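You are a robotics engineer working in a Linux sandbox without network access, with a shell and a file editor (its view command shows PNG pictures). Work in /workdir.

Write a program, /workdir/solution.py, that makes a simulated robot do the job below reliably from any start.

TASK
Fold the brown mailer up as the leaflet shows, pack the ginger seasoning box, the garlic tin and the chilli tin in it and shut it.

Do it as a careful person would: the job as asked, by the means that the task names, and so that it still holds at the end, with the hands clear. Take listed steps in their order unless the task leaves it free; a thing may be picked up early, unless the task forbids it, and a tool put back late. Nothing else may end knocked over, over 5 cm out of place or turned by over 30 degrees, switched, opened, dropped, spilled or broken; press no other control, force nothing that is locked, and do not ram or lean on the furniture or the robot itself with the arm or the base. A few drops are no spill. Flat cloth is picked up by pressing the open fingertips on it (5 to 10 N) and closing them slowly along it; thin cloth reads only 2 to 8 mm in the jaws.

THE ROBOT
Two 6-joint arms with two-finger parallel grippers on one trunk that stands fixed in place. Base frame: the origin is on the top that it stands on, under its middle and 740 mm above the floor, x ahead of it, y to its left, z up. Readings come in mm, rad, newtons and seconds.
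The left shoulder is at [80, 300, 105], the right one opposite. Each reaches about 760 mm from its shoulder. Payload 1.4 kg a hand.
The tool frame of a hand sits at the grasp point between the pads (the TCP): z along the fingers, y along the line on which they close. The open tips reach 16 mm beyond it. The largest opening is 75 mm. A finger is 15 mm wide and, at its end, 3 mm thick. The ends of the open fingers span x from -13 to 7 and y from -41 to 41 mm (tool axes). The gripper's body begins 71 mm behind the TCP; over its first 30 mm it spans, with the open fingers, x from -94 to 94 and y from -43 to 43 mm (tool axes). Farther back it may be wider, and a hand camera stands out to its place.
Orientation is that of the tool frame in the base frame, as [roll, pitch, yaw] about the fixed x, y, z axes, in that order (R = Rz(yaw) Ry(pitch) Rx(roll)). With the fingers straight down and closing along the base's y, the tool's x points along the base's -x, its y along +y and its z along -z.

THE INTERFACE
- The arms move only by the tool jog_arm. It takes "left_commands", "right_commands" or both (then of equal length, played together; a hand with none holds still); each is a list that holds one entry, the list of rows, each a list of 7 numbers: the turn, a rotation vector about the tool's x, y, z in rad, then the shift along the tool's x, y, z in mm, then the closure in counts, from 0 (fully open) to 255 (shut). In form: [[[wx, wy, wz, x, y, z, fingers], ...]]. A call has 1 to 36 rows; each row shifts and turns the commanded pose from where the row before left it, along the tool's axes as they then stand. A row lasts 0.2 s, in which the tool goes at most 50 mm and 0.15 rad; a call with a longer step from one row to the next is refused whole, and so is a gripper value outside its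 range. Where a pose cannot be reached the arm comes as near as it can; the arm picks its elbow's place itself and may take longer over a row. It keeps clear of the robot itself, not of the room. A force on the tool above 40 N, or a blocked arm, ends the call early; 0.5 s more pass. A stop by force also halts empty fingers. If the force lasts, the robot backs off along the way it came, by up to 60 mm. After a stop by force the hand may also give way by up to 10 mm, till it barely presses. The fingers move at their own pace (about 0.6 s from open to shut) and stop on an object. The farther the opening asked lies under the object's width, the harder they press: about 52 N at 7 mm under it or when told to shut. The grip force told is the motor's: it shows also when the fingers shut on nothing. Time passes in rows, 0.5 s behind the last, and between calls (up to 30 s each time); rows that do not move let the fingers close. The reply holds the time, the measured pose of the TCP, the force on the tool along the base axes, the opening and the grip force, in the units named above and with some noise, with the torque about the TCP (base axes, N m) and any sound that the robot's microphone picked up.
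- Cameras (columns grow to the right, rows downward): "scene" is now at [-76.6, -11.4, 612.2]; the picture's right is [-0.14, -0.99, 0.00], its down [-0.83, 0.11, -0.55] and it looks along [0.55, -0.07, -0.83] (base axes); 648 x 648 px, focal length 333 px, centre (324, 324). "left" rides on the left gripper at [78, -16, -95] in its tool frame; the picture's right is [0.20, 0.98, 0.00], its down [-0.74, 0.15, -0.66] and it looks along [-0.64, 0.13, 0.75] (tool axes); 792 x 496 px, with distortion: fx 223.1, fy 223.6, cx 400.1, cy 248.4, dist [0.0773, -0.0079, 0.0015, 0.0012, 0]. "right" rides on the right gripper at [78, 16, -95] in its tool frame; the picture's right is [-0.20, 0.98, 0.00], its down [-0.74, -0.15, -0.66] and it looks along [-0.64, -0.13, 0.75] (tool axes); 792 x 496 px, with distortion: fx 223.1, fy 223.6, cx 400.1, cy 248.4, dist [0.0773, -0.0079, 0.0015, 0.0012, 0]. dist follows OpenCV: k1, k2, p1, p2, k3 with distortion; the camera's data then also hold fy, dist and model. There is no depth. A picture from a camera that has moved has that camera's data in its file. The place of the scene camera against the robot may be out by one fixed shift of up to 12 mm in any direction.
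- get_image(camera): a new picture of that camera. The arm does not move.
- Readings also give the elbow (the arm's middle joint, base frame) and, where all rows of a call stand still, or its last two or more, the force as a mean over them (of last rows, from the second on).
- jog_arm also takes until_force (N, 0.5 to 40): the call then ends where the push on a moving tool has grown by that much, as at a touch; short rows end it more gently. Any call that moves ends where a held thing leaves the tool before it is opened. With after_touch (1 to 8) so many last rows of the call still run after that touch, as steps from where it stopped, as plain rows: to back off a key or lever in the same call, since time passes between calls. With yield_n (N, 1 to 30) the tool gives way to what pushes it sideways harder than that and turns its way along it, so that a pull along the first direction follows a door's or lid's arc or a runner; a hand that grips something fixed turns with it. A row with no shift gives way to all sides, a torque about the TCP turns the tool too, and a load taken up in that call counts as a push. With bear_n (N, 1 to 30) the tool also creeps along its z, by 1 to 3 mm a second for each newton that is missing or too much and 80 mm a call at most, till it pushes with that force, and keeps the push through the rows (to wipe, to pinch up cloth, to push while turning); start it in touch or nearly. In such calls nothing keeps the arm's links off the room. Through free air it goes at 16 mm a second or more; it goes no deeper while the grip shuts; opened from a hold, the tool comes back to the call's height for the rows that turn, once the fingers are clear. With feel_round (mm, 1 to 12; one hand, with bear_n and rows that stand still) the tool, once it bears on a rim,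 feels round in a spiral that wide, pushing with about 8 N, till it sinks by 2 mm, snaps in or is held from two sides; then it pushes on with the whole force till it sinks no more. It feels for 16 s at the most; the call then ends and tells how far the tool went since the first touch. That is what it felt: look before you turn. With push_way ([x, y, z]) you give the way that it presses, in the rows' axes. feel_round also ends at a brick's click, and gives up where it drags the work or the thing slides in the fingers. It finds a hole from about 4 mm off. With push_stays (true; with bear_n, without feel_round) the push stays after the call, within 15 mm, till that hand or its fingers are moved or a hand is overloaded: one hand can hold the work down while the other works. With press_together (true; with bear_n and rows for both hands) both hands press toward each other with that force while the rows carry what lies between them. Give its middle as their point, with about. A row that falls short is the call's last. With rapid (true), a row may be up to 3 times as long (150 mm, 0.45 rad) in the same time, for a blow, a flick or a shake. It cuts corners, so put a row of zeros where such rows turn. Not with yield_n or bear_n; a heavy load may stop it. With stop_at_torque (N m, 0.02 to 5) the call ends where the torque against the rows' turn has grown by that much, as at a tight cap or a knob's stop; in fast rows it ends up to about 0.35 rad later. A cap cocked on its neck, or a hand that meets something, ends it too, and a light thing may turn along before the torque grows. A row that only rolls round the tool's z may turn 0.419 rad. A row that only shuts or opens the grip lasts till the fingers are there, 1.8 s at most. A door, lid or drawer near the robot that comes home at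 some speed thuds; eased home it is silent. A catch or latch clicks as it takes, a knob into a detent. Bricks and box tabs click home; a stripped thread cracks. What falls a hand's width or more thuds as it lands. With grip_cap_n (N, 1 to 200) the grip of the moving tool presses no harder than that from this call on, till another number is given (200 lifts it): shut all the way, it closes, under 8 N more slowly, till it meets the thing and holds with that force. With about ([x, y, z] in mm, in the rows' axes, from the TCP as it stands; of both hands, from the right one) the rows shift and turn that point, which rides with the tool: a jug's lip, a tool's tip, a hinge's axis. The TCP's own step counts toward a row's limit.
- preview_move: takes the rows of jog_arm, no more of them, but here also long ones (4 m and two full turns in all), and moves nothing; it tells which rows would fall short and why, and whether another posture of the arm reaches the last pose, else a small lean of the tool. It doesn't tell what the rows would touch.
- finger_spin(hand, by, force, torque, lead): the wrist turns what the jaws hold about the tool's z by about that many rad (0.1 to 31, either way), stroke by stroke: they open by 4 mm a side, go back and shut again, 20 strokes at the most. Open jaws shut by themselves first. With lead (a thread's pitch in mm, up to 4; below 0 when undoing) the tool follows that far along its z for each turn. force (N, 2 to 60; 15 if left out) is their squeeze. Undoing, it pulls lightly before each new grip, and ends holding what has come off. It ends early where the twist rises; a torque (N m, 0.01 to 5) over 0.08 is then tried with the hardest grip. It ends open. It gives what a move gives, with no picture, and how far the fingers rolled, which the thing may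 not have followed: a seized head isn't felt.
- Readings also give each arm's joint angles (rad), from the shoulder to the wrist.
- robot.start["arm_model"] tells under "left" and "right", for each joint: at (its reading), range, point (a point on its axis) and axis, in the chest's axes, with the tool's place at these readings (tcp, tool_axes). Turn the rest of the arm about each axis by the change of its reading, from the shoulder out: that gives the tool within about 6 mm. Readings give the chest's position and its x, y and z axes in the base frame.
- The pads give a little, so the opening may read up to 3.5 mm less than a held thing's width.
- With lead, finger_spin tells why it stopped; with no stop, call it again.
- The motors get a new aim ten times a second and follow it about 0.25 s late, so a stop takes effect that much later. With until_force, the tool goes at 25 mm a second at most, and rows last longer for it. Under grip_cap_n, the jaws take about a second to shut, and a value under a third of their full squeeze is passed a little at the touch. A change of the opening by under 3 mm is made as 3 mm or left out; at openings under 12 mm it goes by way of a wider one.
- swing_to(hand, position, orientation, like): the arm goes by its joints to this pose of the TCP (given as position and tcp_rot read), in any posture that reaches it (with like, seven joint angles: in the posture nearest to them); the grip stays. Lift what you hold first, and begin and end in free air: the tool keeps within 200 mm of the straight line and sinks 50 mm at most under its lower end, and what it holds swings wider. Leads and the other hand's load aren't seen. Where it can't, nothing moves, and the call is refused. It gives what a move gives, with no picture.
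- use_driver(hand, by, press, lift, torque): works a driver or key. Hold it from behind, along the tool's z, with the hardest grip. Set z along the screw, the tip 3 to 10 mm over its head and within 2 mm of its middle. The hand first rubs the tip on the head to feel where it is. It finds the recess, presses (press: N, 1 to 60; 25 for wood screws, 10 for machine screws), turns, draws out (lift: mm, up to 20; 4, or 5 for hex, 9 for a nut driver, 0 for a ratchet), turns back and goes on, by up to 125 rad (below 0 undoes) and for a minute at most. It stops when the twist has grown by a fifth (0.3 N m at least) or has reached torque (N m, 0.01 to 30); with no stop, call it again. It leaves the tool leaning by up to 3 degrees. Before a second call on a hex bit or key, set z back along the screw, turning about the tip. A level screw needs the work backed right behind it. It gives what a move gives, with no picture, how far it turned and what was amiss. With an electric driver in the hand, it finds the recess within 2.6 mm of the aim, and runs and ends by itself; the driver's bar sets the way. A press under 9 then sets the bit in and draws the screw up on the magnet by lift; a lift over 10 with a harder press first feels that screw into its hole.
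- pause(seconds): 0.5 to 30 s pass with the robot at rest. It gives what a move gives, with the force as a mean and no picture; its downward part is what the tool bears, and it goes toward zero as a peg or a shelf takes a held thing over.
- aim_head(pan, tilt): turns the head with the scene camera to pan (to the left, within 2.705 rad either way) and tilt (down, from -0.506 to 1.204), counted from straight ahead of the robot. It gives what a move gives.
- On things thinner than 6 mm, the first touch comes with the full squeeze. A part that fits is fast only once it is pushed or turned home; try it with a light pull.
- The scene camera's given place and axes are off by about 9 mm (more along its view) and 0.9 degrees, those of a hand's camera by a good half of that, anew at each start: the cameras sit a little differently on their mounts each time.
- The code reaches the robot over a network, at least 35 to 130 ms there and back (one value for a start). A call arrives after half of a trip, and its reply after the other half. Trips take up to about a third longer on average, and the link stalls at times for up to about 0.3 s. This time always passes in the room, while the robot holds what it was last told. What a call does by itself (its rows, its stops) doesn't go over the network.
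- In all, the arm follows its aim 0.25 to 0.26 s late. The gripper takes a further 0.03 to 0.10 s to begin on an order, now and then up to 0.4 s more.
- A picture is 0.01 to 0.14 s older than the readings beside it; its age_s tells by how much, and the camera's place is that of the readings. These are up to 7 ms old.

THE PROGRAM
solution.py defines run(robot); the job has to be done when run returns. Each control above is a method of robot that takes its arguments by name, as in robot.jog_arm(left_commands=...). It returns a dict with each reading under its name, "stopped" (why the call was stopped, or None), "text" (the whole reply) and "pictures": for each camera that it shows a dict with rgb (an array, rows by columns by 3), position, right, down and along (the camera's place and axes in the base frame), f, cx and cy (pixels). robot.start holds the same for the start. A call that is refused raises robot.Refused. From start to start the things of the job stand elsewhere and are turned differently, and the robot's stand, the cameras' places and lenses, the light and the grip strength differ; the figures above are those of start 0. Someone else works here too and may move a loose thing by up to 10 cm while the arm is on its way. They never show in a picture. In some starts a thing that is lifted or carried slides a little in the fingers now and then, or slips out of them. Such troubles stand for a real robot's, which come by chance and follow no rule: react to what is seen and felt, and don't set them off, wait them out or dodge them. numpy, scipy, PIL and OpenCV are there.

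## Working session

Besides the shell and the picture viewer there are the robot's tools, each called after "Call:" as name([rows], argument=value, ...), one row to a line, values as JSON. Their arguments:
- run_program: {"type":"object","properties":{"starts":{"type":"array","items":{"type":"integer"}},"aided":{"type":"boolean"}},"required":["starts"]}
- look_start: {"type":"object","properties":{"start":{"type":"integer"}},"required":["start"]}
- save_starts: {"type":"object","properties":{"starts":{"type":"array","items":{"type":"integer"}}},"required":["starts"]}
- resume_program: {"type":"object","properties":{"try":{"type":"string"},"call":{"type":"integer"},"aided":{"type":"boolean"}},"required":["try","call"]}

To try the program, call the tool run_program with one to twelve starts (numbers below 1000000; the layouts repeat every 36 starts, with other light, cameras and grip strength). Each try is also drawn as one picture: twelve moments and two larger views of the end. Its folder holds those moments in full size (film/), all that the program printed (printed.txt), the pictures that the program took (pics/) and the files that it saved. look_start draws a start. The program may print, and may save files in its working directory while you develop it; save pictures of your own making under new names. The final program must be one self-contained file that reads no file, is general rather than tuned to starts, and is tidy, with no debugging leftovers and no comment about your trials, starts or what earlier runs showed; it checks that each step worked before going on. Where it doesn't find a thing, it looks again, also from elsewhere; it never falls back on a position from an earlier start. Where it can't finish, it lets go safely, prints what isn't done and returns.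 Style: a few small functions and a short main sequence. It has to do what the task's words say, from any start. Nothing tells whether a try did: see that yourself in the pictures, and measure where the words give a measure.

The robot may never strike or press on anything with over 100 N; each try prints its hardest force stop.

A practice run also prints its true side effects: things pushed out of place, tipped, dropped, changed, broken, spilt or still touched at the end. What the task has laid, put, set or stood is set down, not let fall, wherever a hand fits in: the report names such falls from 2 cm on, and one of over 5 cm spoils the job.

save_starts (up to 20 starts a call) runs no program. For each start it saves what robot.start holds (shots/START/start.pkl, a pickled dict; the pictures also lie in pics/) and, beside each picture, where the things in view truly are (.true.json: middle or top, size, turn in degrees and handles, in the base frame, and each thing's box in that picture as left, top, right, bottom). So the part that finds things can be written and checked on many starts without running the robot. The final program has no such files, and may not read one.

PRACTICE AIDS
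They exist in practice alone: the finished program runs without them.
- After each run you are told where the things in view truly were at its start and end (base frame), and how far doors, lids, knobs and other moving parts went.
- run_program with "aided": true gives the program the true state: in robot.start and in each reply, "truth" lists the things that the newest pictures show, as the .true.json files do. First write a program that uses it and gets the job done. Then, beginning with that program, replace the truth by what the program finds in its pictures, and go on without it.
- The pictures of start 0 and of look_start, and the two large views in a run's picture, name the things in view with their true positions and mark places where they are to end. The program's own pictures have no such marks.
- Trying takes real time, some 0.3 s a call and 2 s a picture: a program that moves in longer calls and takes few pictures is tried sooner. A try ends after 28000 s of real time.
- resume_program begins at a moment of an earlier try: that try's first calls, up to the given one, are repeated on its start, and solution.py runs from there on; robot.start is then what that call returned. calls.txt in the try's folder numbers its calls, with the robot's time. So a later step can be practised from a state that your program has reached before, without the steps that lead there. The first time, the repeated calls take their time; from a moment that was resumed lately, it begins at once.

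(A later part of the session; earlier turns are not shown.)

```bash
cd /workdir; cat src/a_geometry.py src/b_arm.py src/c_box.py src/e_rig.py
```

```text
"""Folds a roll-end mailer from its flat blank, packs three goods in it and shuts it."""
import cv2
import numpy as np
from scipy.ndimage import map_coordinates
from scipy.spatial.transform import Rotation

# ---------------------------------------------------------------- geometry

X, Y, Z = np.eye(3)
HANDS = ('left', 'right')
SIDE = {'left': 1, 'right': -1}
OTHER = {'left': 'right', 'right': 'left'}


class Failed(Exception):
    """A step did not work and the job cannot go on."""


def vec(*a):
    return np.array(a, float)


def unit(v):
    return v / (np.linalg.norm(v, axis=-1, keepdims=True) + 1e-12)


def rot(v):
    return cv2.Rodrigues(np.asarray(v, float))[0]


def turn(axis, degrees):
    return rot(axis * np.radians(degrees))


def log(R):
    return Rotation.from_matrix(R).as_rotvec()


def heading(degrees):
    return turn(Z, degrees)[:, 0]


def frame(z, x):
    """Tool axes with the fingers along z and the camera side toward x."""
    z = unit(z)
    y = unit(np.cross(z, x))
    return np.column_stack([np.cross(y, z), y, z])


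def solve(residuals, x, scales, robust=slice(None)):
    """Gauss-Newton steps; residuals beyond the scale of a step count for little."""
    for scale in scales:
        r = residuals(x)
        J = np.stack([(residuals(x + d * 1e-3) - r) / 1e-3 for d in np.eye(len(x))], 1)
        w = np.ones(len(r))
        w[robust] = 1 / (1 + (r[robust] / scale) ** 2)
        x = x - np.linalg.solve(J.T @ (J * w[:, None]), J.T @ (w * r))
    return x


# ---------------------------------------------------------------- the arms

Q_LOW = vec(-2.58, -1.535, 0.035, -1.535, 0.035, -2.059)
Q_HIGH = vec(3.01, 2.059, 3.054, 1.535, 3.106, 2.059)
WRIST = vec(-44, 0, -166.3)
UPPER, FORE, FORE_BEND, LINK = 264.0, np.hypot(245, 60), np.arctan2(60, 245), 74.0
FRICTION = np.radians([0.12, 0.2, 0.15, 0.45, 0.55, 0.55])
STIFFNESS = vec(250, 330, 330, 16, 15, 9) * 1000
SAG = 0.2
# Expected size of an arm's errors: joint zeros (deg), tool place at the start (mm), camera mount (mm, deg).
ARM_ERROR = vec(0.8, 0.8, 0.8, 4, 4, 4, 2.5, 2.5, 2.5, 4, 4, 4, 0.6, 0.6, 0.6)


def base_of(hand):
    return vec(60, 300 * SIDE[hand], 105)


def ik(hand, p, R):
    """Joint angles for a tool pose, and the least room to a limit (rad; below 0: out of reach)."""
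    w = p + R @ WRIST - base_of(hand)
    yaw = np.arctan2(w[1], w[0])
    out, across = vec(np.cos(yaw), np.sin(yaw), 0), vec(-np.sin(yaw), np.cos(yaw), 0)
    z = R[:, 2]
    pitch = np.arctan2(-z[2], z @ out)
    link = out * np.cos(pitch) - Z * np.sin(pitch)
    a, b = (w - LINK * link) @ out - 20, (w - LINK * link)[2]
    r = np.hypot(a, b)
    bend = np.arccos(np.clip((r * r - UPPER ** 2 - FORE ** 2) / (2 * UPPER * FORE), -1, 1))
    q2 = np.arctan2(a, b) - np.arctan2(FORE * np.sin(bend), UPPER + FORE * np.cos(bend))
    q3 = bend + FORE_BEND
    q4 = (pitch - q2 - q3 + 1.5 * np.pi) % (2 * np.pi) - np.pi
    x0 = np.cross(across, link)
    roll = np.arctan2(R[:, 0] @ np.cross(z, x0), R[:, 0] @ x0)
    s = -SIDE[hand]
    q = vec(s * yaw, q2, q3, q4, np.pi / 2 - s * np.arcsin(np.clip(z @ across, -1, 1)), s * roll)
    return q, min((q - Q_LOW).min(), (Q_HIGH - q).min(), (UPPER + FORE - 8 - r) / 50)


def fk(hand, q):
    """Tool pose for joint angles, and the places of shoulder, elbow and the two wrist joints."""
    s = -SIDE[hand]
    R = rot(Z * s * q[0])
    shoulder = base_of(hand) + R @ X * 20
    R = R @ rot(Y * q[1])
    elbow = shoulder + R @ Z * UPPER
    R = R @ rot(Y * (q[2] - np.pi / 2))
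    pitch = elbow + R @ vec(245, 0, 60)
    R = R @ rot(Y * q[3])
    wrist = pitch + R @ X * LINK
    R = R @ rot(-Z * s * (q[4] - np.pi / 2)) @ rot(X * s * q[5]) @ rot(Y * np.pi / 2)
    return wrist - R @ WRIST, R, (shoulder, elbow, pitch, wrist)


class Arm:
    """One arm: its readings, what it was last told, and how its true pose differs from the readings."""

    def __init__(self, hand, start):
        self.hand = hand
        self.read(start)
        self.first = self.q
        self.set_error(np.zeros(15))
        self.forget_aim()
        self.opening = 75.0 if self.gap > 73 else self.gap
        picture = start['pictures'][hand]
        p, R = self.told
        self.mount = (R.T @ (vec(*picture['position']) - p),
                      np.array([picture[k] for k in ('right', 'down', 'along')]) @ R)

    def read(self, reply):
        self.gap = reply[self.hand + '_finger_gap']
        self.force = vec(*reply[self.hand + '_wrist_force'])
        self.reading = (vec(*reply[self.hand + '_position']),
                        Rotation.from_euler('xyz', reply[self.hand + '_tcp_rot']).as_matrix())
        self.q = ik(self.hand, *self.reading)[0]

    def set_error(self, error):
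        self.error = error
        self.zero = np.radians(error[:6])
        self.shift = (fk(self.hand, self.first)[0] - fk(self.hand, self.first + self.zero)[0]
                      + error[6:9] - 2.5 * Z)

    def forget_aim(self):
        self.told, self.aim = self.reading, self.q
        self.lead, self.trim = np.zeros(6), np.zeros(6)

    def pose(self, q=None):
        p, R, _ = fk(self.hand, (self.q if q is None else q) + self.zero)
        return p + self.shift, R

    @property
    def goal(self):
        return (*self.pose(self.aim), self.opening)

    def joints(self, p, R):
        q, room = ik(self.hand, p - self.shift, R)
        q = q - self.zero
        return q, min((q - Q_LOW).min(), (Q_HIGH - q).min(), room + 0.1)

    def pressing(self, goal, force, point):
        """What to ask of the soft joints so that the hand stays at a goal while it pushes at a point."""
        p, R, opening = goal
        q, lever = self.joints(p, R)[0], R.T @ (point - p)
        moved = np.array([a + A @ lever for a, A in map(self.pose, q + 1e-4 * np.eye(6))])
        p, R = self.pose(q + (moved - point) @ force * 1e4 / STIFFNESS)
        return p + SAG * force[2] * Z, R, opening

    def camera_in_tool(self):
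        return self.mount[0] + self.error[9:12], self.mount[1] @ rot(np.radians(self.error[12:]))

    def camera(self, q=None):
        """Place of the hand camera and its axes (rows: right, down, along)."""
        (p, R), (place, axes) = self.pose(q), self.camera_in_tool()
        return p + R @ place, axes @ R.T

    def row(self, q, opening):
        """The jog row to the joint angles q, led by the friction of each joint."""
        self.lead = np.clip(self.lead + 4 * (q - self.aim), -FRICTION, FRICTION)
        (p0, R0), (p, R, _) = self.told, fk(self.hand, q + self.lead + self.trim)
        spin, shift = log(R0.T @ R), R0.T @ (p - p0)
        step = np.r_[spin, shift] / max(1, np.linalg.norm(spin) / 0.148, np.linalg.norm(shift) / 49)
        self.told, self.aim, self.opening = (p0 + R0 @ step[3:], R0 @ rot(step[:3])), q, opening
        return [*map(float, step), int(round(np.clip(255 * (1 - opening / 75), 0, 255)))]

    def balls(self):
        """Spheres (middle, radius) that hold the arm down to the gripper's body."""
        shoulder, elbow, pitch, wrist = fk(self.hand, self.q)[2]
        p, R = self.pose()
        chain = [shoulder * vec(1, 1, 0), shoulder, elbow, pitch, wrist, p + R @ vec(-44, 0, -75)]
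        return [(a + (b - a) * s, 48) for a, b in zip(chain, chain[1:]) for s in np.linspace(0, 1, 9)]


# ---------------------------------------------------------------- the mailer
# Flat coordinates in mm: u toward the front wall, v along it, origin in the middle of the base.

CARD = 3.0


def mirrored(half):
    return half + [(u, -v) for u, v in half[::-1]]


def make_panels():
    """Each panel as (parent, point on its crease, way from the crease to its free edge, outline)."""
    panels = {
        'base': (None, (0, 0), (1, 0), mirrored([(56.5, 98.3), (-56.5, 98.3)])),
        'front': ('base', (56.5, 0), (1, 0),
                  mirrored([(110, 3), (113, 8), (120, 10), (120, 96.3), (56.5, 96.3)])),
        'back': ('base', (-56.5, 0), (-1, 0), mirrored([(-56.5, 96.3), (-119.5, 96.3)])),
        'lid': ('back', (-119.5, 0), (-1, 0), mirrored([(-119.5, 87.4), (-230, 87.4)])),
        'tuck': ('lid', (-230, 0), (-1, 0), mirrored([(-230, 82.7), (-264, 82.7), (-280, 78), (-287, 63)])),
    }
    ear = [(59.6, 95), (118, 95), (116.3, 123), (102, 148.2), (62.5, 148.2), (59.6, 146)]
    wing = [(-122.7, 87.4), (-128.5, 106), (-136, 116), (-152.4, 130.8), (-170, 141.7), (-204.6, 141.7),
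            (-224, 87.4)]
    edge = [(51, 230.4), (41.7, 230.4), (39.7, 233.1), (19.9, 233.1), (17.9, 230.4)]
    for s, name in ((1, '+'), (-1, '-')):
        parts = {
            'front ear': ('front', 95, ear),
            'back ear': ('back', 95, [(-u, v) for u, v in ear]),
            'outer': ('base', 98.3, [(58.1, 98.3), (58.1, 161.3), (-58.1, 161.3), (-58.1, 98.3)]),
            'top': ('outer' + name, 161.3, [(54.2, 161.3), (54.2, 168.2), (-54.2, 168.2), (-54.2, 161.3)]),
            'inner': ('top' + name, 168.2,
                      [(54.2, 168.2)] + edge + [(-u, v) for u, v in edge[::-1]] + [(-54.2, 168.2)]),
            'wing': ('lid', 87.4, wing)}
        for part, (parent, crease, outline) in parts.items():
            panels[part + name] = (parent, (0, s * crease), (0, s), [(u, s * v) for u, v in outline])
    return {name: (parent, vec(*point, CARD / 2), vec(*way, 0), np.array(outline, float))
            for name, (parent, point, way, outline) in panels.items()}


PANELS = make_panels()
NAMES = list(PANELS)
SLOTS = [np.array([(u - 11.8, v - 2.6), (u + 11.8, v - 2.6), (u + 11.8, v + 2.6), (u - 11.8, v + 2.6)])
         for u in (-29.9, 29.9) for v in (-92.4, 92.4)]


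def panel_map():
    """The index of the panel at each mm of the flat blank, from (-300, -250) on; -1 where there is none."""
    labels = np.full((450, 500), -1, np.int32)
    for label, outline in [*enumerate(p[3] for p in PANELS.values()), *((-1, slot) for slot in SLOTS)]:
        cv2.fillPoly(labels, [np.int32((outline[:, ::-1] + (250, 300)) * 16)], label, shift=4)
    return labels


def edge_points():
    """Points along all edges: place, tangent, outward normal, panel, and whether the edge is a crease."""
    rows = []
    for index, outline, hole in [*((i, p[3], 1) for i, p in enumerate(PANELS.values())),
                                 *((0, slot, -1) for slot in SLOTS)]:
        _, point, way, _ = PANELS[NAMES[index]]
        ahead = np.roll(outline, -1, 0)
        sense = hole * np.sign(np.sum(outline[:, 0] * ahead[:, 1] - outline[:, 1] * ahead[:, 0]))
        for a, b in zip(outline, ahead):
            length = np.linalg.norm(b - a)
            t = (b - a) / max(length, 1e-6)
            n = sense * vec(t[1], -t[0])
            count = int(length / (5 if hole > 0 else 3))
            for s in (np.arange(count) + 0.5) / max(count, 1):
                p = a + (b - a) * s
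                crease = index > 0 and abs((p - point[:2]) @ way[:2]) < 0.1
                child = hole > 0 and any(parent == NAMES[index] and abs((p - q[:2]) @ w[:2]) < 2
                                         for parent, q, w, _ in PANELS.values())
                if not child:
                    rows.append([*p, CARD / 2, *t, 0, *n, 0, index, crease])
    rows = np.array(rows)
    return rows[:, :3], rows[:, 3:6], rows[:, 6:9], rows[:, 9].astype(int), rows[:, 10] > 0


LABELS = panel_map()
EDGE_PLACE, EDGE_TANGENT, EDGE_NORMAL, EDGE_PANEL, EDGE_CREASE = edge_points()


class Box:
    """The mailer's state: x, y, heading of its front and the angle of each crease (mm, degrees)."""

    def __init__(self, x, y, front):
        self.state = np.r_[x, y, front, np.zeros(len(NAMES) - 1)]

    def __getitem__(self, name):
        return self.state[2 + NAMES.index(name)]

    def __setitem__(self, name, angle):
        self.state[2 + NAMES.index(name)] = angle

    @property
    def middle(self):
        return vec(*self.state[:2], 0)

    def bent(self, angles):
        """A copy with some creases at other angles."""
        other = Box(0, 0, 0)
        other.state = self.state.copy()
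        for name, angle in angles.items():
            other[name] = angle
        return other

    def at(self, u, v, z, panel='base'):
        """Where a point of the flat blank now is; z is 0 on a panel's outer face."""
        R, t = (part[NAMES.index(panel)] for part in panel_poses(self.state))
        return t + R @ vec(u, v, z)

    def way(self, u, v, z, panel='base'):
        return unit(self.at(u, v, z, panel) - self.at(0, 0, 0, panel))


def panel_poses(state):
    """Rotation and shift of each panel from flat coordinates into the base frame."""
    Rs, ts = [turn(Z, state[2])], [vec(*state[:2], 0)]
    for (parent, point, way, _), angle in zip(list(PANELS.values())[1:], state[3:]):
        i, R = NAMES.index(parent), turn(vec(way[1], -way[0], 0), angle)
        Rs.append(Rs[i] @ R)
        ts.append(ts[i] + Rs[i] @ (point - R @ point))
    return np.array(Rs), np.array(ts)


def card_along(poses, origin, points, skip):
    """For rays from origin through points, the share of the way at which they first meet card."""
    Rs, ts = poses
    o = np.einsum('pji,pj->pi', Rs, origin - ts)
    d = np.einsum('pji,nj->npi', Rs, points - origin)
    s = (CARD / 2 - o[:, 2]) / np.where(abs(d[..., 2]) < 1e-9, 1e-9, d[..., 2])
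    cell = np.clip(o[:, :2] + d[..., :2] * s[..., None] + (300.5, 250.5), 0, (449, 499)).astype(int)
    index = np.arange(len(Rs))
    hit = (LABELS[cell[..., 0], cell[..., 1]] == index) & (s > 0) & (index != skip[:, None])
    return np.where(hit, s, np.inf).min(1)


# ---------------------------------------------------------------- moving

TIP = 16.0
OPEN, SHUT = 75.0, 0.0


def lean(toward, degrees, camera):
    """Tool axes: fingers down with the camera on the given side, then leant to point toward a way."""
    return turn(unit(np.cross(toward, Z)), degrees) @ frame(-Z, camera)


def tip_at(point, R, opening, finger=0):
    """The goal that puts one fingertip (+1, -1: on that side of the tool's y; 0: their middle) at a point."""
    return point - R @ vec(0, finger * opening / 2, TIP), R, opening


class Rig:
    """The robot, moved in true poses."""

    def __init__(self, robot):
        self.robot = robot
        self.arms = {hand: Arm(hand, robot.start) for hand in HANDS}
        self.sightings = []

    def take(self, reply):
        for arm in self.arms.values():
            arm.read(reply)
        return reply

    def play(self, plans, hold=0, **options):
        """Runs each hand's list of (joint angles, opening). Gives why it ended early, or None."""
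        count = max(map(len, plans.values())) + hold
        for first in range(0, count, 36):
            rows = {hand + '_commands': [[self.arms[hand].row(*plan[min(i, len(plan) - 1)])
                                          for i in range(first, min(first + 36, count))]]
                    for hand, plan in plans.items()}
            reply = self.take(self.robot.jog_arm(**rows, **options))
            if reply['stopped'] or 'out of reach' in reply['text']:
                for hand in plans:
                    self.arms[hand].forget_aim()
                return reply['stopped'] or 'out of reach'
        return None

    def move(self, paths, pace=30, **options):
        """Takes each hand through its goals (place, axes, opening) in straight lines, pace mm to a row."""
        plans = {hand: [] for hand in paths}
        last = {hand: self.arms[hand].goal for hand in paths}
        for goals in zip(*paths.values()):
            steps = {hand: (p - last[hand][0], log(last[hand][1].T @ R), opening - last[hand][2])
                     for hand, (p, R, opening) in zip(paths, goals)}
            count = 1 + int(max(max(np.linalg.norm(shift), 330 * np.linalg.norm(spin), abs(change) / 2)
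                                for shift, spin, change in steps.values()) / pace)
            for hand, (shift, spin, change) in steps.items():
                p, R, opening = last[hand]
                for s in np.arange(1, count + 1) / count:
                    q, room = self.arms[hand].joints(p + shift * s, R @ rot(spin * s))
                    if room < 0:
                        raise Failed(f'the {hand} arm cannot reach {np.round(p + shift * s)}')
                    plans[hand].append((q, opening + change * s))
            last = dict(zip(paths, goals))
        return self.play(plans, **options)

    def swing(self, goals, floor=60):
        """Takes each hand to its goal by its joints, with the tool no lower than floor on the way."""
        plans = {}
        for hand, (p, R, opening) in goals.items():
            arm = self.arms[hand]
            q, room = arm.joints(p, R)
            if room < 0:
                raise Failed(f'the {hand} arm cannot reach {np.round(p)}')
            arm.trim = arm.trim / 2
            low = min(floor, p[2], arm.goal[0][2])
            plans[hand], last = [], arm.goal
            fine = [arm.pose(arm.aim + (q - arm.aim) * s) for s in np.linspace(0, 1, 150)]
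            for place, axes in fine:
                place[2] = max(place[2], low)
            for (place, axes), (ahead, then) in zip(fine, fine[1:]):
                if np.linalg.norm(ahead - last[0]) > 40 or np.linalg.norm(log(then.T @ last[1])) > 0.115:
                    plans[hand].append((arm.joints(place, axes)[0], opening))
                    last = place, axes
            plans[hand].append((q, opening))
        return self.play(plans, hold=1)

    def reach(self, hand, goals, tolerance, pace=30):
        """Moves a hand through free air, and pushes its joints the last bit to their aim."""
        arm = self.arms[hand]
        self.move({hand: goals}, pace, hold=2)
        for _ in range(3):
            (p, R), (aim, axes, _) = arm.pose(), arm.goal
            if np.linalg.norm(p - aim + TIP * (R - axes)[:, 2]) < tolerance:
                break
            arm.trim = np.clip(arm.trim + 0.8 * (arm.aim - arm.q), -0.03, 0.03)
            self.play({hand: [(arm.aim, arm.opening)]}, hold=1)

    def view(self, camera):
        picture = self.robot.get_image(camera=camera)['pictures'][camera]
        if camera in HANDS:
            return View(picture, *self.arms[camera].camera(), self.arms.values())
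        axes = np.array([picture[k] for k in ('right', 'down', 'along')])
        return View(picture, vec(*picture['position']), axes, self.arms.values())

    def aim_head(self, point):
        self.take(self.robot.aim_head(pan=float(np.arctan2(point[1], point[0] + 100)), tilt=float(
            np.clip(np.arctan2(610, np.hypot(point[0] + 80, point[1])), 0, 1.2))))

    def park(self, *hands):
        self.swing({hand: (vec(300, 300 * SIDE[hand], 300), lean(X, 45, -X), OPEN) for hand in hands}, 150)


# ---------------------------------------------------------------- calibrating

def survey_poses(arm, box, count):
    """Poses with widely differing wrist angles from which the hand camera sees the blank."""
    random, found = np.random.default_rng(0), []
    for _ in range(4000):
        p = box.middle + random.uniform((-90, -160, 80), (120, 160, 190))
        R = lean(heading(random.uniform(0, 360)), random.uniform(0, 48), heading(random.uniform(0, 360)))
        q, room = arm.joints(p, R)
        place, axes = arm.camera(q)
        wrist = p + R @ WRIST
        if (room > 0.2 and q[1] > -0.2 and axes[2, 2] < -0.5 and wrist[1] * SIDE[arm.hand] > -60
                and min(np.hypot(*point[:2]) for point in (p, place, wrist)) > 160
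                and np.hypot(*(wrist - base_of(arm.hand))[:2]) > 170
                and np.linalg.norm(place - axes[2] * place[2] / axes[2, 2] - box.middle) < 110):
            found.append((q, (p, R, OPEN)))
    chosen = found[:1]
    while found and len(chosen) < count:
        chosen.append(max(found, key=lambda a: min(np.linalg.norm(a[0] - b[0]) for b in chosen)))
    return [goal for _, goal in sorted(chosen, key=lambda a: a[0][5])]


def adjust(rig, box):
    """Fits both arms' errors and the blank's place to where the hand cameras found themselves."""
    places = 1 + max(sighting[0] for sighting in rig.sightings)

    def residuals(x):
        for arm, error in zip(rig.arms.values(), x[:30].reshape(2, 15)):
            arm.set_error(error)
        parts = [x[:30] / np.tile(ARM_ERROR, 2)]
        for index, hand, q, state, place, axes in rig.sightings:
            shift = x[30 + 3 * index:][:3]
            middle, R = vec(*state[:2], 0), turn(Z, shift[2])
            p, A = rig.arms[hand].camera(q)
            parts += [(middle + R @ (place - middle) + vec(*shift[:2], 0) - p) / 0.9,
                      np.degrees(log(A.T @ axes @ R.T)) / 0.3]
        return np.concatenate(parts + [x[30:] / 50])

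    x = solve(residuals, np.zeros(30 + 3 * places), (100, 10, 4, 2, 2), slice(30, None))
    box.state[:3] = rig.sightings[-1][3][:3] + x[-3:]
    return np.median(abs(residuals(x)[30:]))


def calibrate(rig, box, hands, count=7):
    """Looks at the flat blank from several poses of each hand, to learn the arms' errors and its place."""
    index = 1 + max((sighting[0] for sighting in rig.sightings), default=-1)
    for hand in hands:
        before = len(rig.sightings)
        for goal in survey_poses(rig.arms[hand], box, count):
            rig.swing({hand: goal}, 80)
            view = rig.view(hand)
            _, share, matched = fit([view], box.state, np.zeros(19), (20, 5), (30, 25, 15, 15, 8, 4, 2.5))
            if share > 0.6 and matched > 80:
                rig.sightings.append((index, hand, rig.arms[hand].q, box.state.copy(), view.place, view.axes))
        rig.park(hand)
        if len(rig.sightings) < before + count // 2:
            raise Failed(f'the {hand} camera does not see the blank well enough')
    return adjust(rig, box)
```

```bash
cd /workdir; cat sim/replica.py; cat solution.py; cat tools/dry.py
```

```text
"""Local MuJoCo stand-in for the robot and the mailer (development only)."""
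import sys,pickle,copy; sys.path.insert(0,'/workdir')
import mujoco, lib
from lib import *
from scipy.spatial import ConvexHull
K=vec(250,330,330,16,15,9); DT=0.002
def f(*a): return ' '.join(f'{x:.6g}' for x in np.ravel(a))
def mm(*a): return f(np.ravel(a)/1000)
def arm_xml(h,err):
    s=-SIDE[h]; j=lambda i,ax,ref=0: f'<joint name="{h}{i}" axis="{f(ax)}" ref="{ref}" armature="{.1 if i<3 else .004}" damping="{K[i]*.05}" frictionloss="{K[i]*FRICTION[i]}"/>'
    I=lambda m:f'<inertial pos="0 0 0" mass="{m}" diaginertia="{f([m*.002]*3)}"/>'
    G='class="g"'; fing=''
    for sg,n in((1,'a'),(-1,'b')):
        fing+=f'<body name="{h}{n}" gravcomp="1">{I(.05)}<joint name="{h}{n}" type="slide" axis="0 {sg} 0" range="-0.0005 0.0375" damping="40" armature=".2"/><geom name="{h}_tip{n}" class="pad" mesh="tip{n}"/><geom name="{h}_root{n}" class="pad" mesh="root{n}"/></body>'
    cy=16*s
    return f'''<body pos="{mm(base_of(h)+err[:3])}" gravcomp="1">{I(1)}<joint name="{h}sag" type="slide" axis="0 0 1" stiffness="6000" damping="200"/>
<body gravcomp="1">{I(.5)}{j(0,Z*s)}<body pos=".02 0 0" gravcomp="1">{I(.5)}{j(1,Y)}<geom name="{h}_upper" {G} type="capsule" fromto="0 0 0 0 0 .264" size=".04"/>
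<body pos="0 0 .264" gravcomp="1">{I(.5)}{j(2,Y,np.pi/2)}<geom name="{h}_fore" {G} type="capsule" fromto="0 0 .03 .245 0 .06" size=".035"/>
<body pos=".245 0 .06" gravcomp="1">{I(.3)}{j(3,Y)}<geom name="{h}_link" {G} type="capsule" fromto="0 0 0 .074 0 0" size=".033"/><geom name="{h}_m5" {G} type="box" pos=".074 0 .06" size=".03 .03 .03"/>
<body pos=".074 0 0" gravcomp="1">{I(.3)}{j(4,-Z*s,np.pi/2)}<body gravcomp="1">{I(.3)}{j(5,X*s)}
<body name="{h}" pos="{mm(rot(Y*np.pi/2)@(-WRIST+err[3:6]))}" quat="{f(Rotation.from_matrix(rot(Y*np.pi/2)@rot(np.radians(err[6:]))).as_quat()[[3,0,1,2]])}" gravcomp="1">{I(.1)}
<geom name="{h}_body" {G} type="box" pos="{mm(-42,0,-80)}" size="{mm(48,44,13)}"/><geom name="{h}_motor" {G} type="cylinder" pos="{mm(-44,0,-120)}" size=".031 .04"/>
<geom name="{h}_cam" {G} type="box" pos="{mm(80,cy,-98)}" size="{mm(13,13,13)}"/><geom name="{h}_stick" {G} type="capsule" fromto="{mm(-15,cy*.4,-125,78,cy,-100)}" size=".005"/>
{fing}</body></body></body></body></body></body></body></body>'''
def model_xml(P):
    assets=''
    for sg,n in((1,'a'),(-1,'b')):
        ring=lambda z,x0,t:[(x,sg*y,z) for x in(x0,7 if z<10 else 4) for y in(0,t)]
        assets+=f'<mesh name="tip{n}" vertex="{mm(ring(16,-2,3)+ring(-14,-26,3+30*P["slope"]))}"/><mesh name="root{n}" vertex="{mm(ring(-14,-26,3+30*P["slope"])+ring(-58,-80,3+66*P["slope"]))}"/>'
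    def panel(n):
        nonlocal assets
        parent,pt,way,o=PANELS[n]; o=o.copy()
        if n.startswith('inner'): o[:,1]=o[:,1].clip(-230,230)
        if 'ear' in n: o[:,0]=np.sign(o[:,0])*abs(o[:,0]).clip(60.1)
        if n=='base': o[:,1]=o[:,1].clip(-97,97); o[:,0]=o[:,0].clip(-55.2,55.2)
        o=o[ConvexHull(o).vertices]; assets+=f'<mesh name="{n}" vertex="{mm([(*p,z) for p in o for z in (0,3)])}"/>'
        kids=''.join(panel(c) for c in NAMES if PANELS[c][0]==n)
        g=f'<geom name="{n}" class="card" mesh="{n}"/>'
        if not parent: return f'<body name="base"><freejoint name="base"/>{g}{kids}</body>'
        t=np.cross(way,Z)[:2]; on=o[abs((o-pt[:2])@way[:2])<1]@t; k=P['k']*np.ptp(on)/1000*(P['kt'] if n[:3] in('top','inn') else P['ke'] if 'ear' in n else 1)
        return f'<body name="{n}"><joint name="{n}" pos="{mm(pt)}" axis="{f(way[1],-way[0],0)}" stiffness="{k}" damping="{k*.04}" frictionloss="{k*np.radians(8)}" solimpfriction=".9999 .9999 .001" solreffriction=".004 1" armature="2e-5" range="-2.5 3.1"/>{g}{kids}</body>'
    box=panel('base'); arms=''.join(arm_xml(h,P['err'][h]) for h in HANDS)
    act=''.join(f'<position joint="{h}{i}" kp="{K[i]}"/>' for h in HANDS for i in range(6))+''.join(f'<position name="{h}{n}" joint="{h}{n}" kp="15000" forcelimited="true" forcerange="-52 52"/>' for h in HANDS for n in 'ab')
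    eq=''.join(f'<joint joint1="{h}a" joint2="{h}b" solref=".004 1" solimp=".99 .999 .001"/>' for h in HANDS)
    return f'''<mujoco><compiler angle="radian"/><option timestep="{DT}" integrator="implicitfast" cone="elliptic" impratio="5" iterations="30" noslip_iterations="2"><flag multiccd="enable"/></option>
<default><geom solref=".004 1" solimp=".98 .995 .001"/><default class="g"><geom contype="1" conaffinity="6" friction="{P['body']}" priority="2"/></default><default class="pad"><geom type="mesh" contype="1" conaffinity="6" friction="{P['pad']} .004" condim="4" priority="2"/></default>
<default class="card"><geom type="mesh" contype="2" conaffinity="7" density="150" friction="{P['card']}"/></default></default>
<asset>{assets}</asset><worldbody><geom name="table" type="box" contype="4" conaffinity="3" priority="1" friction="{P['table']}" pos="{mm(P['edge']-500,0,-20)}" size=".5 .8 .02"/>{arms}{box}</worldbody><equality>{eq}</equality><actuator>{act}</actuator></mujoco>'''
START=pickle.load(open('/workdir/shots/20/start.pkl','rb'))
class Sim:
    class Refused(Exception): pass
    def __init__(s,seed=0,noise=1.0,**over):
        r=s.rng=np.random.default_rng(seed); u=lambda a,b:(a+b)/2+noise*r.uniform(-1,1)*(b-a)/2
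        s.noise=noise; s.P=P=dict(kt=u(1.8,2.8),ke=1,grip=u(.36,.44),k=u(.6,.9),pad=u(.6,1.1),body=.7,card=u(.4,.7),table=u(.35,.75),edge=u(335,450),slope=u(.27,.38),err={h:noise*r.normal(0,[.7,.7,.5,.7,.7,.3,.3,.3,.3]) for h in HANDS}); P.update(over)
        m=s.m=mujoco.MjModel.from_xml_string(model_xml(P)); d=s.d=mujoco.MjData(m)
        s.qa={h:np.array([m.joint(f'{h}{i}').qposadr[0] for i in range(6)]) for h in HANDS}
        s.ha=np.array([m.joint(n).qposadr[0] for n in NAMES[1:]]); s.creep=np.zeros(16); s.hi=np.zeros(16); s.lo=np.zeros(16); s.b0=m.joint('base').qposadr[0]
        s.cmd={}; s.grip={}; s.cap={}; s.target={}; s.ga={}; s.latched=set(); s.film=[]; s.bumps={}; s.fmax=0; s.n=0; s.tag=''
        s.owner=np.array([0 if m.geom(i).name.startswith('left_') else 1 if m.geom(i).name.startswith('right_') else -1 for i in range(m.ngeom)])
        for i,h in enumerate(HANDS):
            p,R=vec(300,300*SIDE[h],300),lean(X,45,-X); s.cmd[h]=(p,R); q=ik(h,p,R)[0]; d.qpos[s.qa[h]]=q; d.ctrl[6*i:6*i+6]=q; s.target[h]=q
            s.grip[h]=s.ga[h]=75.; s.cap[h]=52*P['grip']
            for n in 'ab': d.joint(h+n).qpos=.0375; d.actuator(h+n).ctrl=.0375
        s.put(230,0,180)
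    def put(s,x,y,front,peaks={}):
        a=np.radians(front)/2; s.d.qpos[s.b0:s.b0+7]=x/1e3,y/1e3,0.0002,np.cos(a),0,0,np.sin(a)
        for n,p in peaks.items():
            i=NAMES.index(n)-1; s.hi[i]=p; s.d.qpos[s.ha[i]]=np.radians(min(.51*p-1,83))
        s.plastic(); mujoco.mj_forward(s.m,s.d); s.start=dict(START,**s.reply())
    def angles(s): return np.degrees(s.d.qpos[s.ha])
    def state(s):
        b=s.d.body('base'); R=b.xmat.reshape(3,3); return np.r_[b.xpos[:2]*1e3,np.degrees(np.arctan2(R[1,0],R[0,0]))%360,s.angles()]
    def plastic(s):
        a=s.angles(); s.hi=np.maximum(s.hi,a); s.lo=np.minimum(s.lo,a)
        s.creep+=(np.minimum(.83*a-39,76.5)-s.creep).clip(0)*.02/2.5
        rest=np.maximum((.51*s.hi-8).clip(0,76.5),s.creep)+(.51*s.lo+8).clip(None,0)*(s.hi<40)
        for sd in '+-':
            i=[NAMES.index(n+sd)-1 for n in('outer','top','inner')]
            if sd not in s.latched and abs(a[i].sum()-270)<4 and a[i[0]]>85:
                s.latched.add(sd)
                for n in('outer','top','inner'): s.m.joint(n+sd).stiffness[:]*=10; s.m.joint(n+sd).damping[:]*=10
            if sd in s.latched: rest[i]=90
        s.m.qpos_spring[s.ha]=np.radians(rest)
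    def forces(s):
        F=np.zeros((2,3)); w=np.zeros(6); c=s.d.contact; o=s.owner[c.geom]
        for i in np.flatnonzero(o.max(1)>=0):
            mujoco.mj_contactForce(s.m,s.d,i,w); g=c.frame[i].reshape(3,3).T@w[:3]; k=int(o[i,1]>=0); F[o[i,k]]+=g*(1 if k else -1)
            a,b=s.m.geom(c.geom[i,k]).name,s.m.geom(c.geom[i,1-k]).name
            if w[0]>.3 and '_tip' not in a and '_root' not in a: key=a[0].upper()+a[a.index('_'):]+':'+b; s.bumps[key]=max(s.bumps.get(key,0),w[0])
        return F
    def tick(s):
        d=s.d
        for i,h in enumerate(HANDS):
            d.ctrl[6*i:6*i+6]+=(s.target[h]-d.ctrl[6*i:6*i+6])*.12
            s.ga[h]+=np.clip(s.grip[h]-s.ga[h],-2.5,2.5)
            for n in 'ab': a=s.m.actuator(h+n); a.forcerange[:]=-s.cap[h],52; d.ctrl[a.id]=(s.ga[h]-(8 if s.ga[h]<.5 else 0))/2000
        mujoco.mj_step(s.m,d,10); s.plastic(); s.n+=1
        if s.n%10==0: s.film.append((s.tag,d.geom_xpos.copy(),d.geom_xmat.copy()))
    def reading(s,h): return fk(h,s.d.qpos[s.qa[h]])[:2]
    def reply(s,stopped=None):
        r=dict(text='',stopped=stopped,clock=s.d.time); F=s.forces()
        for i,h in enumerate(HANDS):
            p,R=s.reading(h); r[h+'_position']=p; r[h+'_tcp_rot']=Rotation.from_matrix(R).as_euler('xyz')
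            r[h+'_finger_gap']=max(0,2000*s.d.joint(h+'a').qpos[0]-.7); r[h+'_wrist_force']=F[i]+s.rng.normal(0,1.2*s.noise,3); r[h+'_wrist_torque']=np.zeros(3)
        return r
    def jog_arm(s,until_force=None,grip_cap_n=None,**k):
        rows={h:k[h+'_commands'][0] for h in HANDS if h+'_commands' in k}; stopped=None; F0=s.F=s.forces()
        for h in rows:
            if grip_cap_n: s.cap[h]=min(grip_cap_n,52)*s.P['grip']
        for i in range(len(next(iter(rows.values())))):
            old=dict(s.cmd); n=10
            for h in rows:
                assert np.linalg.norm(rows[h][i][:3])<.15 and np.linalg.norm(rows[h][i][3:6])<50
                s.grip[h]=75*(1-rows[h][i][6]/255)
                if until_force: n=max(n,int(np.linalg.norm(rows[h][i][3:6])*2))
            for t in range(1,n+1):
                for h in rows:
                    r=np.array(rows[h][i][:6])*t/n; p,R=old[h]; s.cmd[h]=(p+R@r[3:],R@rot(r[:3]))
                    if t%2==0: s.target[h]=ik(h,*s.cmd[h])[0]
                s.tick()
                if t%2==0:
                    F=s.F=.5*s.F+.5*s.forces(); big=np.linalg.norm(F,axis=1).max(); s.fmax=max(s.fmax,big)
                    if big>40: stopped='force'
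                    if until_force and max(np.linalg.norm((F-F0)[HANDS.index(h)]) for h in rows)>until_force: stopped='touch'
                    if stopped: break
            if stopped:
                for h in rows: s.cmd[h]=s.reading(h); s.target[h]=ik(h,*s.cmd[h])[0]
                break
        for _ in range(30): s.tick()
        return s.reply(stopped)
    def pause(s,seconds):
        for _ in range(int(seconds*50)): s.tick()
        return s.reply()
    def aim_head(s,**k): return s.reply()
    def shapes(s):
        if not hasattr(s,'_sh'):
            s._sh=[]; m=s.m
            for i in range(m.ngeom):
                g=m.geom(i); z=g.size; t=g.type[0]; ring=np.array([(np.cos(a),np.sin(a),0) for a in np.arange(10)*np.pi/5])*z[0]
                if t==7: k=g.dataid[0]; v=m.mesh_vert[m.mesh_vertadr[k]:][:m.mesh_vertnum[k]].astype(float)
                elif t==6: v=np.array([(a,b,c) for a in(-1,1) for b in(-1,1) for c in(-1,1)])*z
                else: v=np.r_[ring+Z*z[1],ring-Z*z[1]]
                H=ConvexHull(v); n=g.name
                col=(225,225,225) if n=='table' else (90,110,170) if n.startswith('left_') else (100,160,100) if n.startswith('right_') else (235,150,90) if 'ear' in n else (200,120,160) if 'wing' in n else (230,200,110) if n[:3] in('inn','top','tuc') else (205,165,115)
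                s._sh.append((n,v,H.equations,H.simplices,col))
        return s._sh
    def draw(s,frame=-1,az=200,el=30,span=420,size=330,centre=None):
        tag,xp,xm=s.film[frame]; e=vec(np.cos(np.radians(az))*np.cos(np.radians(el)),np.sin(np.radians(az))*np.cos(np.radians(el)),np.sin(np.radians(el)))
        r=unit(np.cross(Z,e)); A=np.array([r,np.cross(r,e),e]); c=vec(*s.state()[:2],55) if centre is None else vec(*centre); k=size/span
        im=np.full((size,size,3),255,np.uint8); zb=np.full((size,size),-1e9); ids=np.full((size,size),-1); yy,xx=np.mgrid[:size,:size]
        for i,(n,v,eq,tri,col) in enumerate(s.shapes()):
            if n.endswith(('upper','fore')): continue
            R=A@xm[i].reshape(3,3); w=(v@R.T*1e3+A@(xp[i]*1e3-c))*k+(size/2,size/2,0)
            for t,q in zip(tri,eq):
                nn=R@q[:3]
                if nn[2]<1e-3: continue
                mk=np.zeros((size,size),np.uint8); cv2.fillConvexPoly(mk,np.int32(w[t,:2]*16),1,shift=4); mk=mk>0
                z=(w[t[0],2]-((xx[mk]-w[t[0],0])*nn[0]+(yy[mk]-w[t[0],1])*nn[1])/nn[2]).clip(w[t,2].min(),w[t,2].max()); ok=z>zb[mk]; a,b=yy[mk][ok],xx[mk][ok]
                zb[a,b]=z[ok]; im[a,b]=np.array(col)*(.55+.45*abs(nn@unit(vec(.3,-.5,.8)))); ids[a,b]=i
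        im[1:,1:][(ids[1:,1:]!=ids[:-1,1:])|(ids[1:,1:]!=ids[1:,:-1])]=40
        cv2.putText(im,f'{frame} {tag}',(3,12),0,.4,(200,0,0),1); return im
    def sheet(s,frames,cols=4,views=({},),out='/workdir/out/a.png'):
        from PIL import Image
        ims=[s.draw(fr,**v) for v in views for fr in frames]
        while len(ims)%cols: ims.append(ims[0]*0+255)
        Image.fromarray(np.vstack([np.hstack(ims[i:i+cols]) for i in range(0,len(ims),cols)])).save(out)
def I(v): return '('+','.join(str(int(round(x))) for x in v)+')'
SH={n:(''.join(w[0] for w in n.rstrip('+-').split()) if 'ear' in n else n.rstrip('+-')[:2])+(n[-1] if n[-1] in '+-' else '') for n in NAMES}
def show(st): return I(st[:3])+' '+' '.join(f"{SH[n]}={a:.0f}" for n,a in zip(NAMES[1:],st[3:]) if abs(a)>2.5)
class SRig(Rig):
    loud=False
    def __init__(s,sim):
        Rig.__init__(s,sim)
        for a in s.arms.values(): a.set_error(np.r_[np.zeros(8),2.5,np.zeros(6)])
    def play(s,plans,**k):
        r=Rig.play(s,plans,**k); sim=s.robot
        if s.loud or (r and r!='touch' and s.loud is not None):
            o=f'{len(sim.film)-1} {sim.tag}'
            for h in plans: a=s.arms[h]; p,R=a.pose(); o+=f" {h[0].upper()}{I(p+R[:,2]*TIP)} e{I(p-a.goal[0])} F{I(a.force)} g{a.gap:.0f}"
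            print(o,r or '','|',show(sim.state()),' '.join(f'{k}{v:.0f}' for k,v in sim.bumps.items())); sim.bumps={}
        return r
    def say(s,*a):
        sim=s.robot
        if s.loud is not None: print(len(sim.film)-1,*a,'|',show(sim.state()),' '.join(f'{k}{v:.0f}' for k,v in sim.bumps.items())); sim.bumps={}
def look(rig,box,*a,**k):
    sim=rig.robot
    if not isinstance(sim,Sim): return True
    box.state[:]=sim.state()+sim.noise*sim.rng.normal(0,np.r_[1,1,.4,np.ones(16)*1.5]); return True
lib.look=look
def fresh(seed=0,noise=1.0,pose=(230,0,180),peaks={},**over):
    sim=Sim(seed,noise,**over); sim.put(*pose,peaks); sim.pause(.5); rig=SRig(sim); box=Box(*pose); look(rig,box); return sim,rig,box

class Ideal:
    """no physics: perfect tracking, records joint room and nearness to the mast"""
    def __init__(s):
        s.P={h:[vec(300,300*SIDE[h],300),lean(X,45,-X),75] for h in HANDS}; s.start=dict(START,**s.out()); s.clear(); s.film=[0]; s.tag=''; s.bumps={}
    def clear(s): s.room={h:(9,0) for h in HANDS}; s.mast=999; s.base=999; s.t=0
    def out(s):
        r=dict(text='',stopped=None)
        for h,(p,R,g) in s.P.items(): r.update({h+'_position':p,h+'_tcp_rot':Rotation.from_matrix(R).as_euler('xyz'),h+'_finger_gap':max(g,20),h+'_wrist_force':np.zeros(3)})
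        return r
    def jog_arm(s,**k):
        s.t+=.6+.2*max(len(k.get(h+'_commands',[[]])[0]) for h in HANDS)
        for h in HANDS:
            for row in k.get(h+'_commands',[[]])[0]:
                p,R,g=s.P[h]; p=p+R@row[3:6]; R=R@rot(row[:3]); s.P[h]=[p,R,75*(1-row[6]/255)]
                q,room=ik(h,p,R); s.room[h]=min(s.room[h],(room,int(np.minimum(q-Q_LOW,Q_HIGH-q).argmin())+1))
                pts=[p+R@a for a in(Z*16,WRIST,vec(80,0,-95))]; s.mast=min(s.mast,*(np.hypot(*a[:2]) for a in pts)); s.base=min(s.base,np.hypot(*(pts[1]-base_of(h))[:2]))
        return s.out()
    def aim_head(s,**k): return s.out()
def kin(skill,angles={},poses=((245,-20),(295,0),(345,0),(245,-100),(295,-120),(345,-120))):
    for x,y in poses:
        r=Ideal(); rig=Rig(r)
        for a in rig.arms.values(): a.set_error(np.r_[np.zeros(8),2.5,np.zeros(6)])
        box=Box(x,y,180).bent(angles); stand_by(rig,box,*HANDS); r.clear(); e=''
        try: skill(rig,box)
        except Failed as x_: e=str(x_)
        print(e and f'[{x},{y}: {e[4:9]}{e[e.find(chr(91)):]}]' or ''.join(f'{h[0]}{r.room[h][0]:.2f}j{r.room[h][1]} ' for h in HANDS if r.room[h][0]<9)+f'm{r.mast:.0f} b{r.base:.0f}',end=' | ')
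    print(f't{r.t:.0f}')
def contacts(sim,hand='right'):
    """contacts of a hand: panel, flat place on it, place in the tool frame, force"""
    d,m=sim.d,sim.m; b=d.body(hand); R=b.xmat.reshape(3,3); w=np.zeros(6); o={}
    for i,c in enumerate(d.contact):
        n=[m.geom(g).name for g in c.geom]; k=[x.startswith(hand) for x in n]
        if sum(k)!=1: continue
        mujoco.mj_contactForce(m,d,i,w); j=k.index(False); pb=d.body(m.geom(c.geom[j]).bodyid[0])
        if w[0]>.2: o.setdefault((n[j],n[1-j][-4:]),[]).append((w[0],pb.xmat.reshape(3,3).T@(c.pos-pb.xpos)*1e3,R.T@(c.pos-b.xpos)*1e3))
    return ' '.join(f"{k[0]}/{k[1]}:{I(max(v,key=lambda a:a[0])[1][:2])}t{I(max(v,key=lambda a:a[0])[2])}N{sum(a[0] for a in v):.0f}" for k,v in o.items())
import sys; sys.path.insert(0,'/workdir')
from spy import *
@guarded
def run(robot):
    rig=resume(robot,f'/workdir/runs/021_start20/mark_back.pkl'); box=rig.box; sync(rig,box)
    rig.tag='fr'; rig.loud=False
    holder = hold(rig, 'right', box, -28, 62, 32)
    W=lambda a,push=0,press=0: on_wall(rig,'left',box,'front',50,a,push,press)
    rig.swing({'left': backed(W(36), 80, Z)}); rig.move({'left':[W(36)]})
    for top,wait in((120,0),(120,4),(120,15),(135,0),(135,3),(135,8),(135,25)):
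        rig.move({'left': [W(a, a / 40) for a in np.linspace(60, top, 6)]}, 18,hold=1); t=rig.robot.clock
        if wait: rig.take(rig.robot.pause(seconds=wait))
        rig.say('held',wait)
        rig.move({'left': [W(a) for a in np.linspace(top, 50, 6)]}, 18,hold=2); rig.say('   free')
    rig.take(rig.robot.pause(seconds=20)); rig.say('later')
    rig.move({'left': [backed(W(50),90,Z)]}); let_go(rig,'right',holder)
    stand_by(rig,box,*HANDS); sync(rig,box); rig.mark('front')
"""ideal robot, vision stubbed: catches joint limits and crashes before a real run"""
import sys,os,pickle,json,glob,shutil
sys.path.insert(0,'/workdir')
S=int(sys.argv[1]); d=f'/tmp/dry_start{S}'; shutil.rmtree(d,ignore_errors=True); os.makedirs(d); os.chdir(d)
import lib
from lib import *
class Fake:
    class Refused(Exception): pass
    def __init__(s):
        s.start=pickle.load(open(f'/workdir/shots/{S%36}/start.pkl','rb')); T={}
        for f in glob.glob(f'/workdir/shots/{S%36}/pics/*.true.json'):
            t=json.load(open(f))
            for x in (t if isinstance(t,list) else t['things']): T[x['name']]=x
        s.start['truth']=list(T.values()); s.t=0
        s.P={h:[np.array(s.start[h+'_position']),Rotation.from_euler('xyz',s.start[h+'_tcp_rot']).as_matrix(),75] for h in HANDS}
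    def out(s,stopped=None):
        r=dict(s.start,text='',stopped=stopped,clock=s.t)
        for h,(p,R,g) in s.P.items():
            r[h+'_position']=list(p); r[h+'_tcp_rot']=list(Rotation.from_matrix(R).as_euler('xyz')); r[h+'_finger_gap']=g
        return r
    def jog_arm(s,**k):
        s.t+=0.6
        for h in HANDS:
            rows=k.get(h+'_commands',[[]])[0]
            for row in rows:
                assert np.linalg.norm(row[:3])<0.15 and np.linalg.norm(row[3:6])<50,('long row',row)
                s.t+=0.2/len([x for x in k if 'commands' in x])
                p,R,g=s.P[h]; p=p+R@row[3:6]; R=R@rot(row[:3]); g=75*(1-row[6]/255); s.P[h]=[p,R,g]
        return s.out()
    def swing_to(s,hand,position,orientation,**k):
        s.P[hand][:2]=np.array(position),Rotation.from_euler('xyz',orientation).as_matrix(); s.t+=2
        return s.out()
    def __getattr__(s,n): return lambda **k:s.out()
_fit=lib.fit
def fit(views,state,spread,cs,reaches):
    if views[0].rgb.shape[0]==648 and spread[0]==60: return _fit(views,state,spread,cs,reaches)
    return state,1.0,300
lib.fit=fit
lib.DRY=True
import spy
_r=spy.Spy.true_state
import solution
f=Fake(); solution.run(f); print('dry time',round(f.t))
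```

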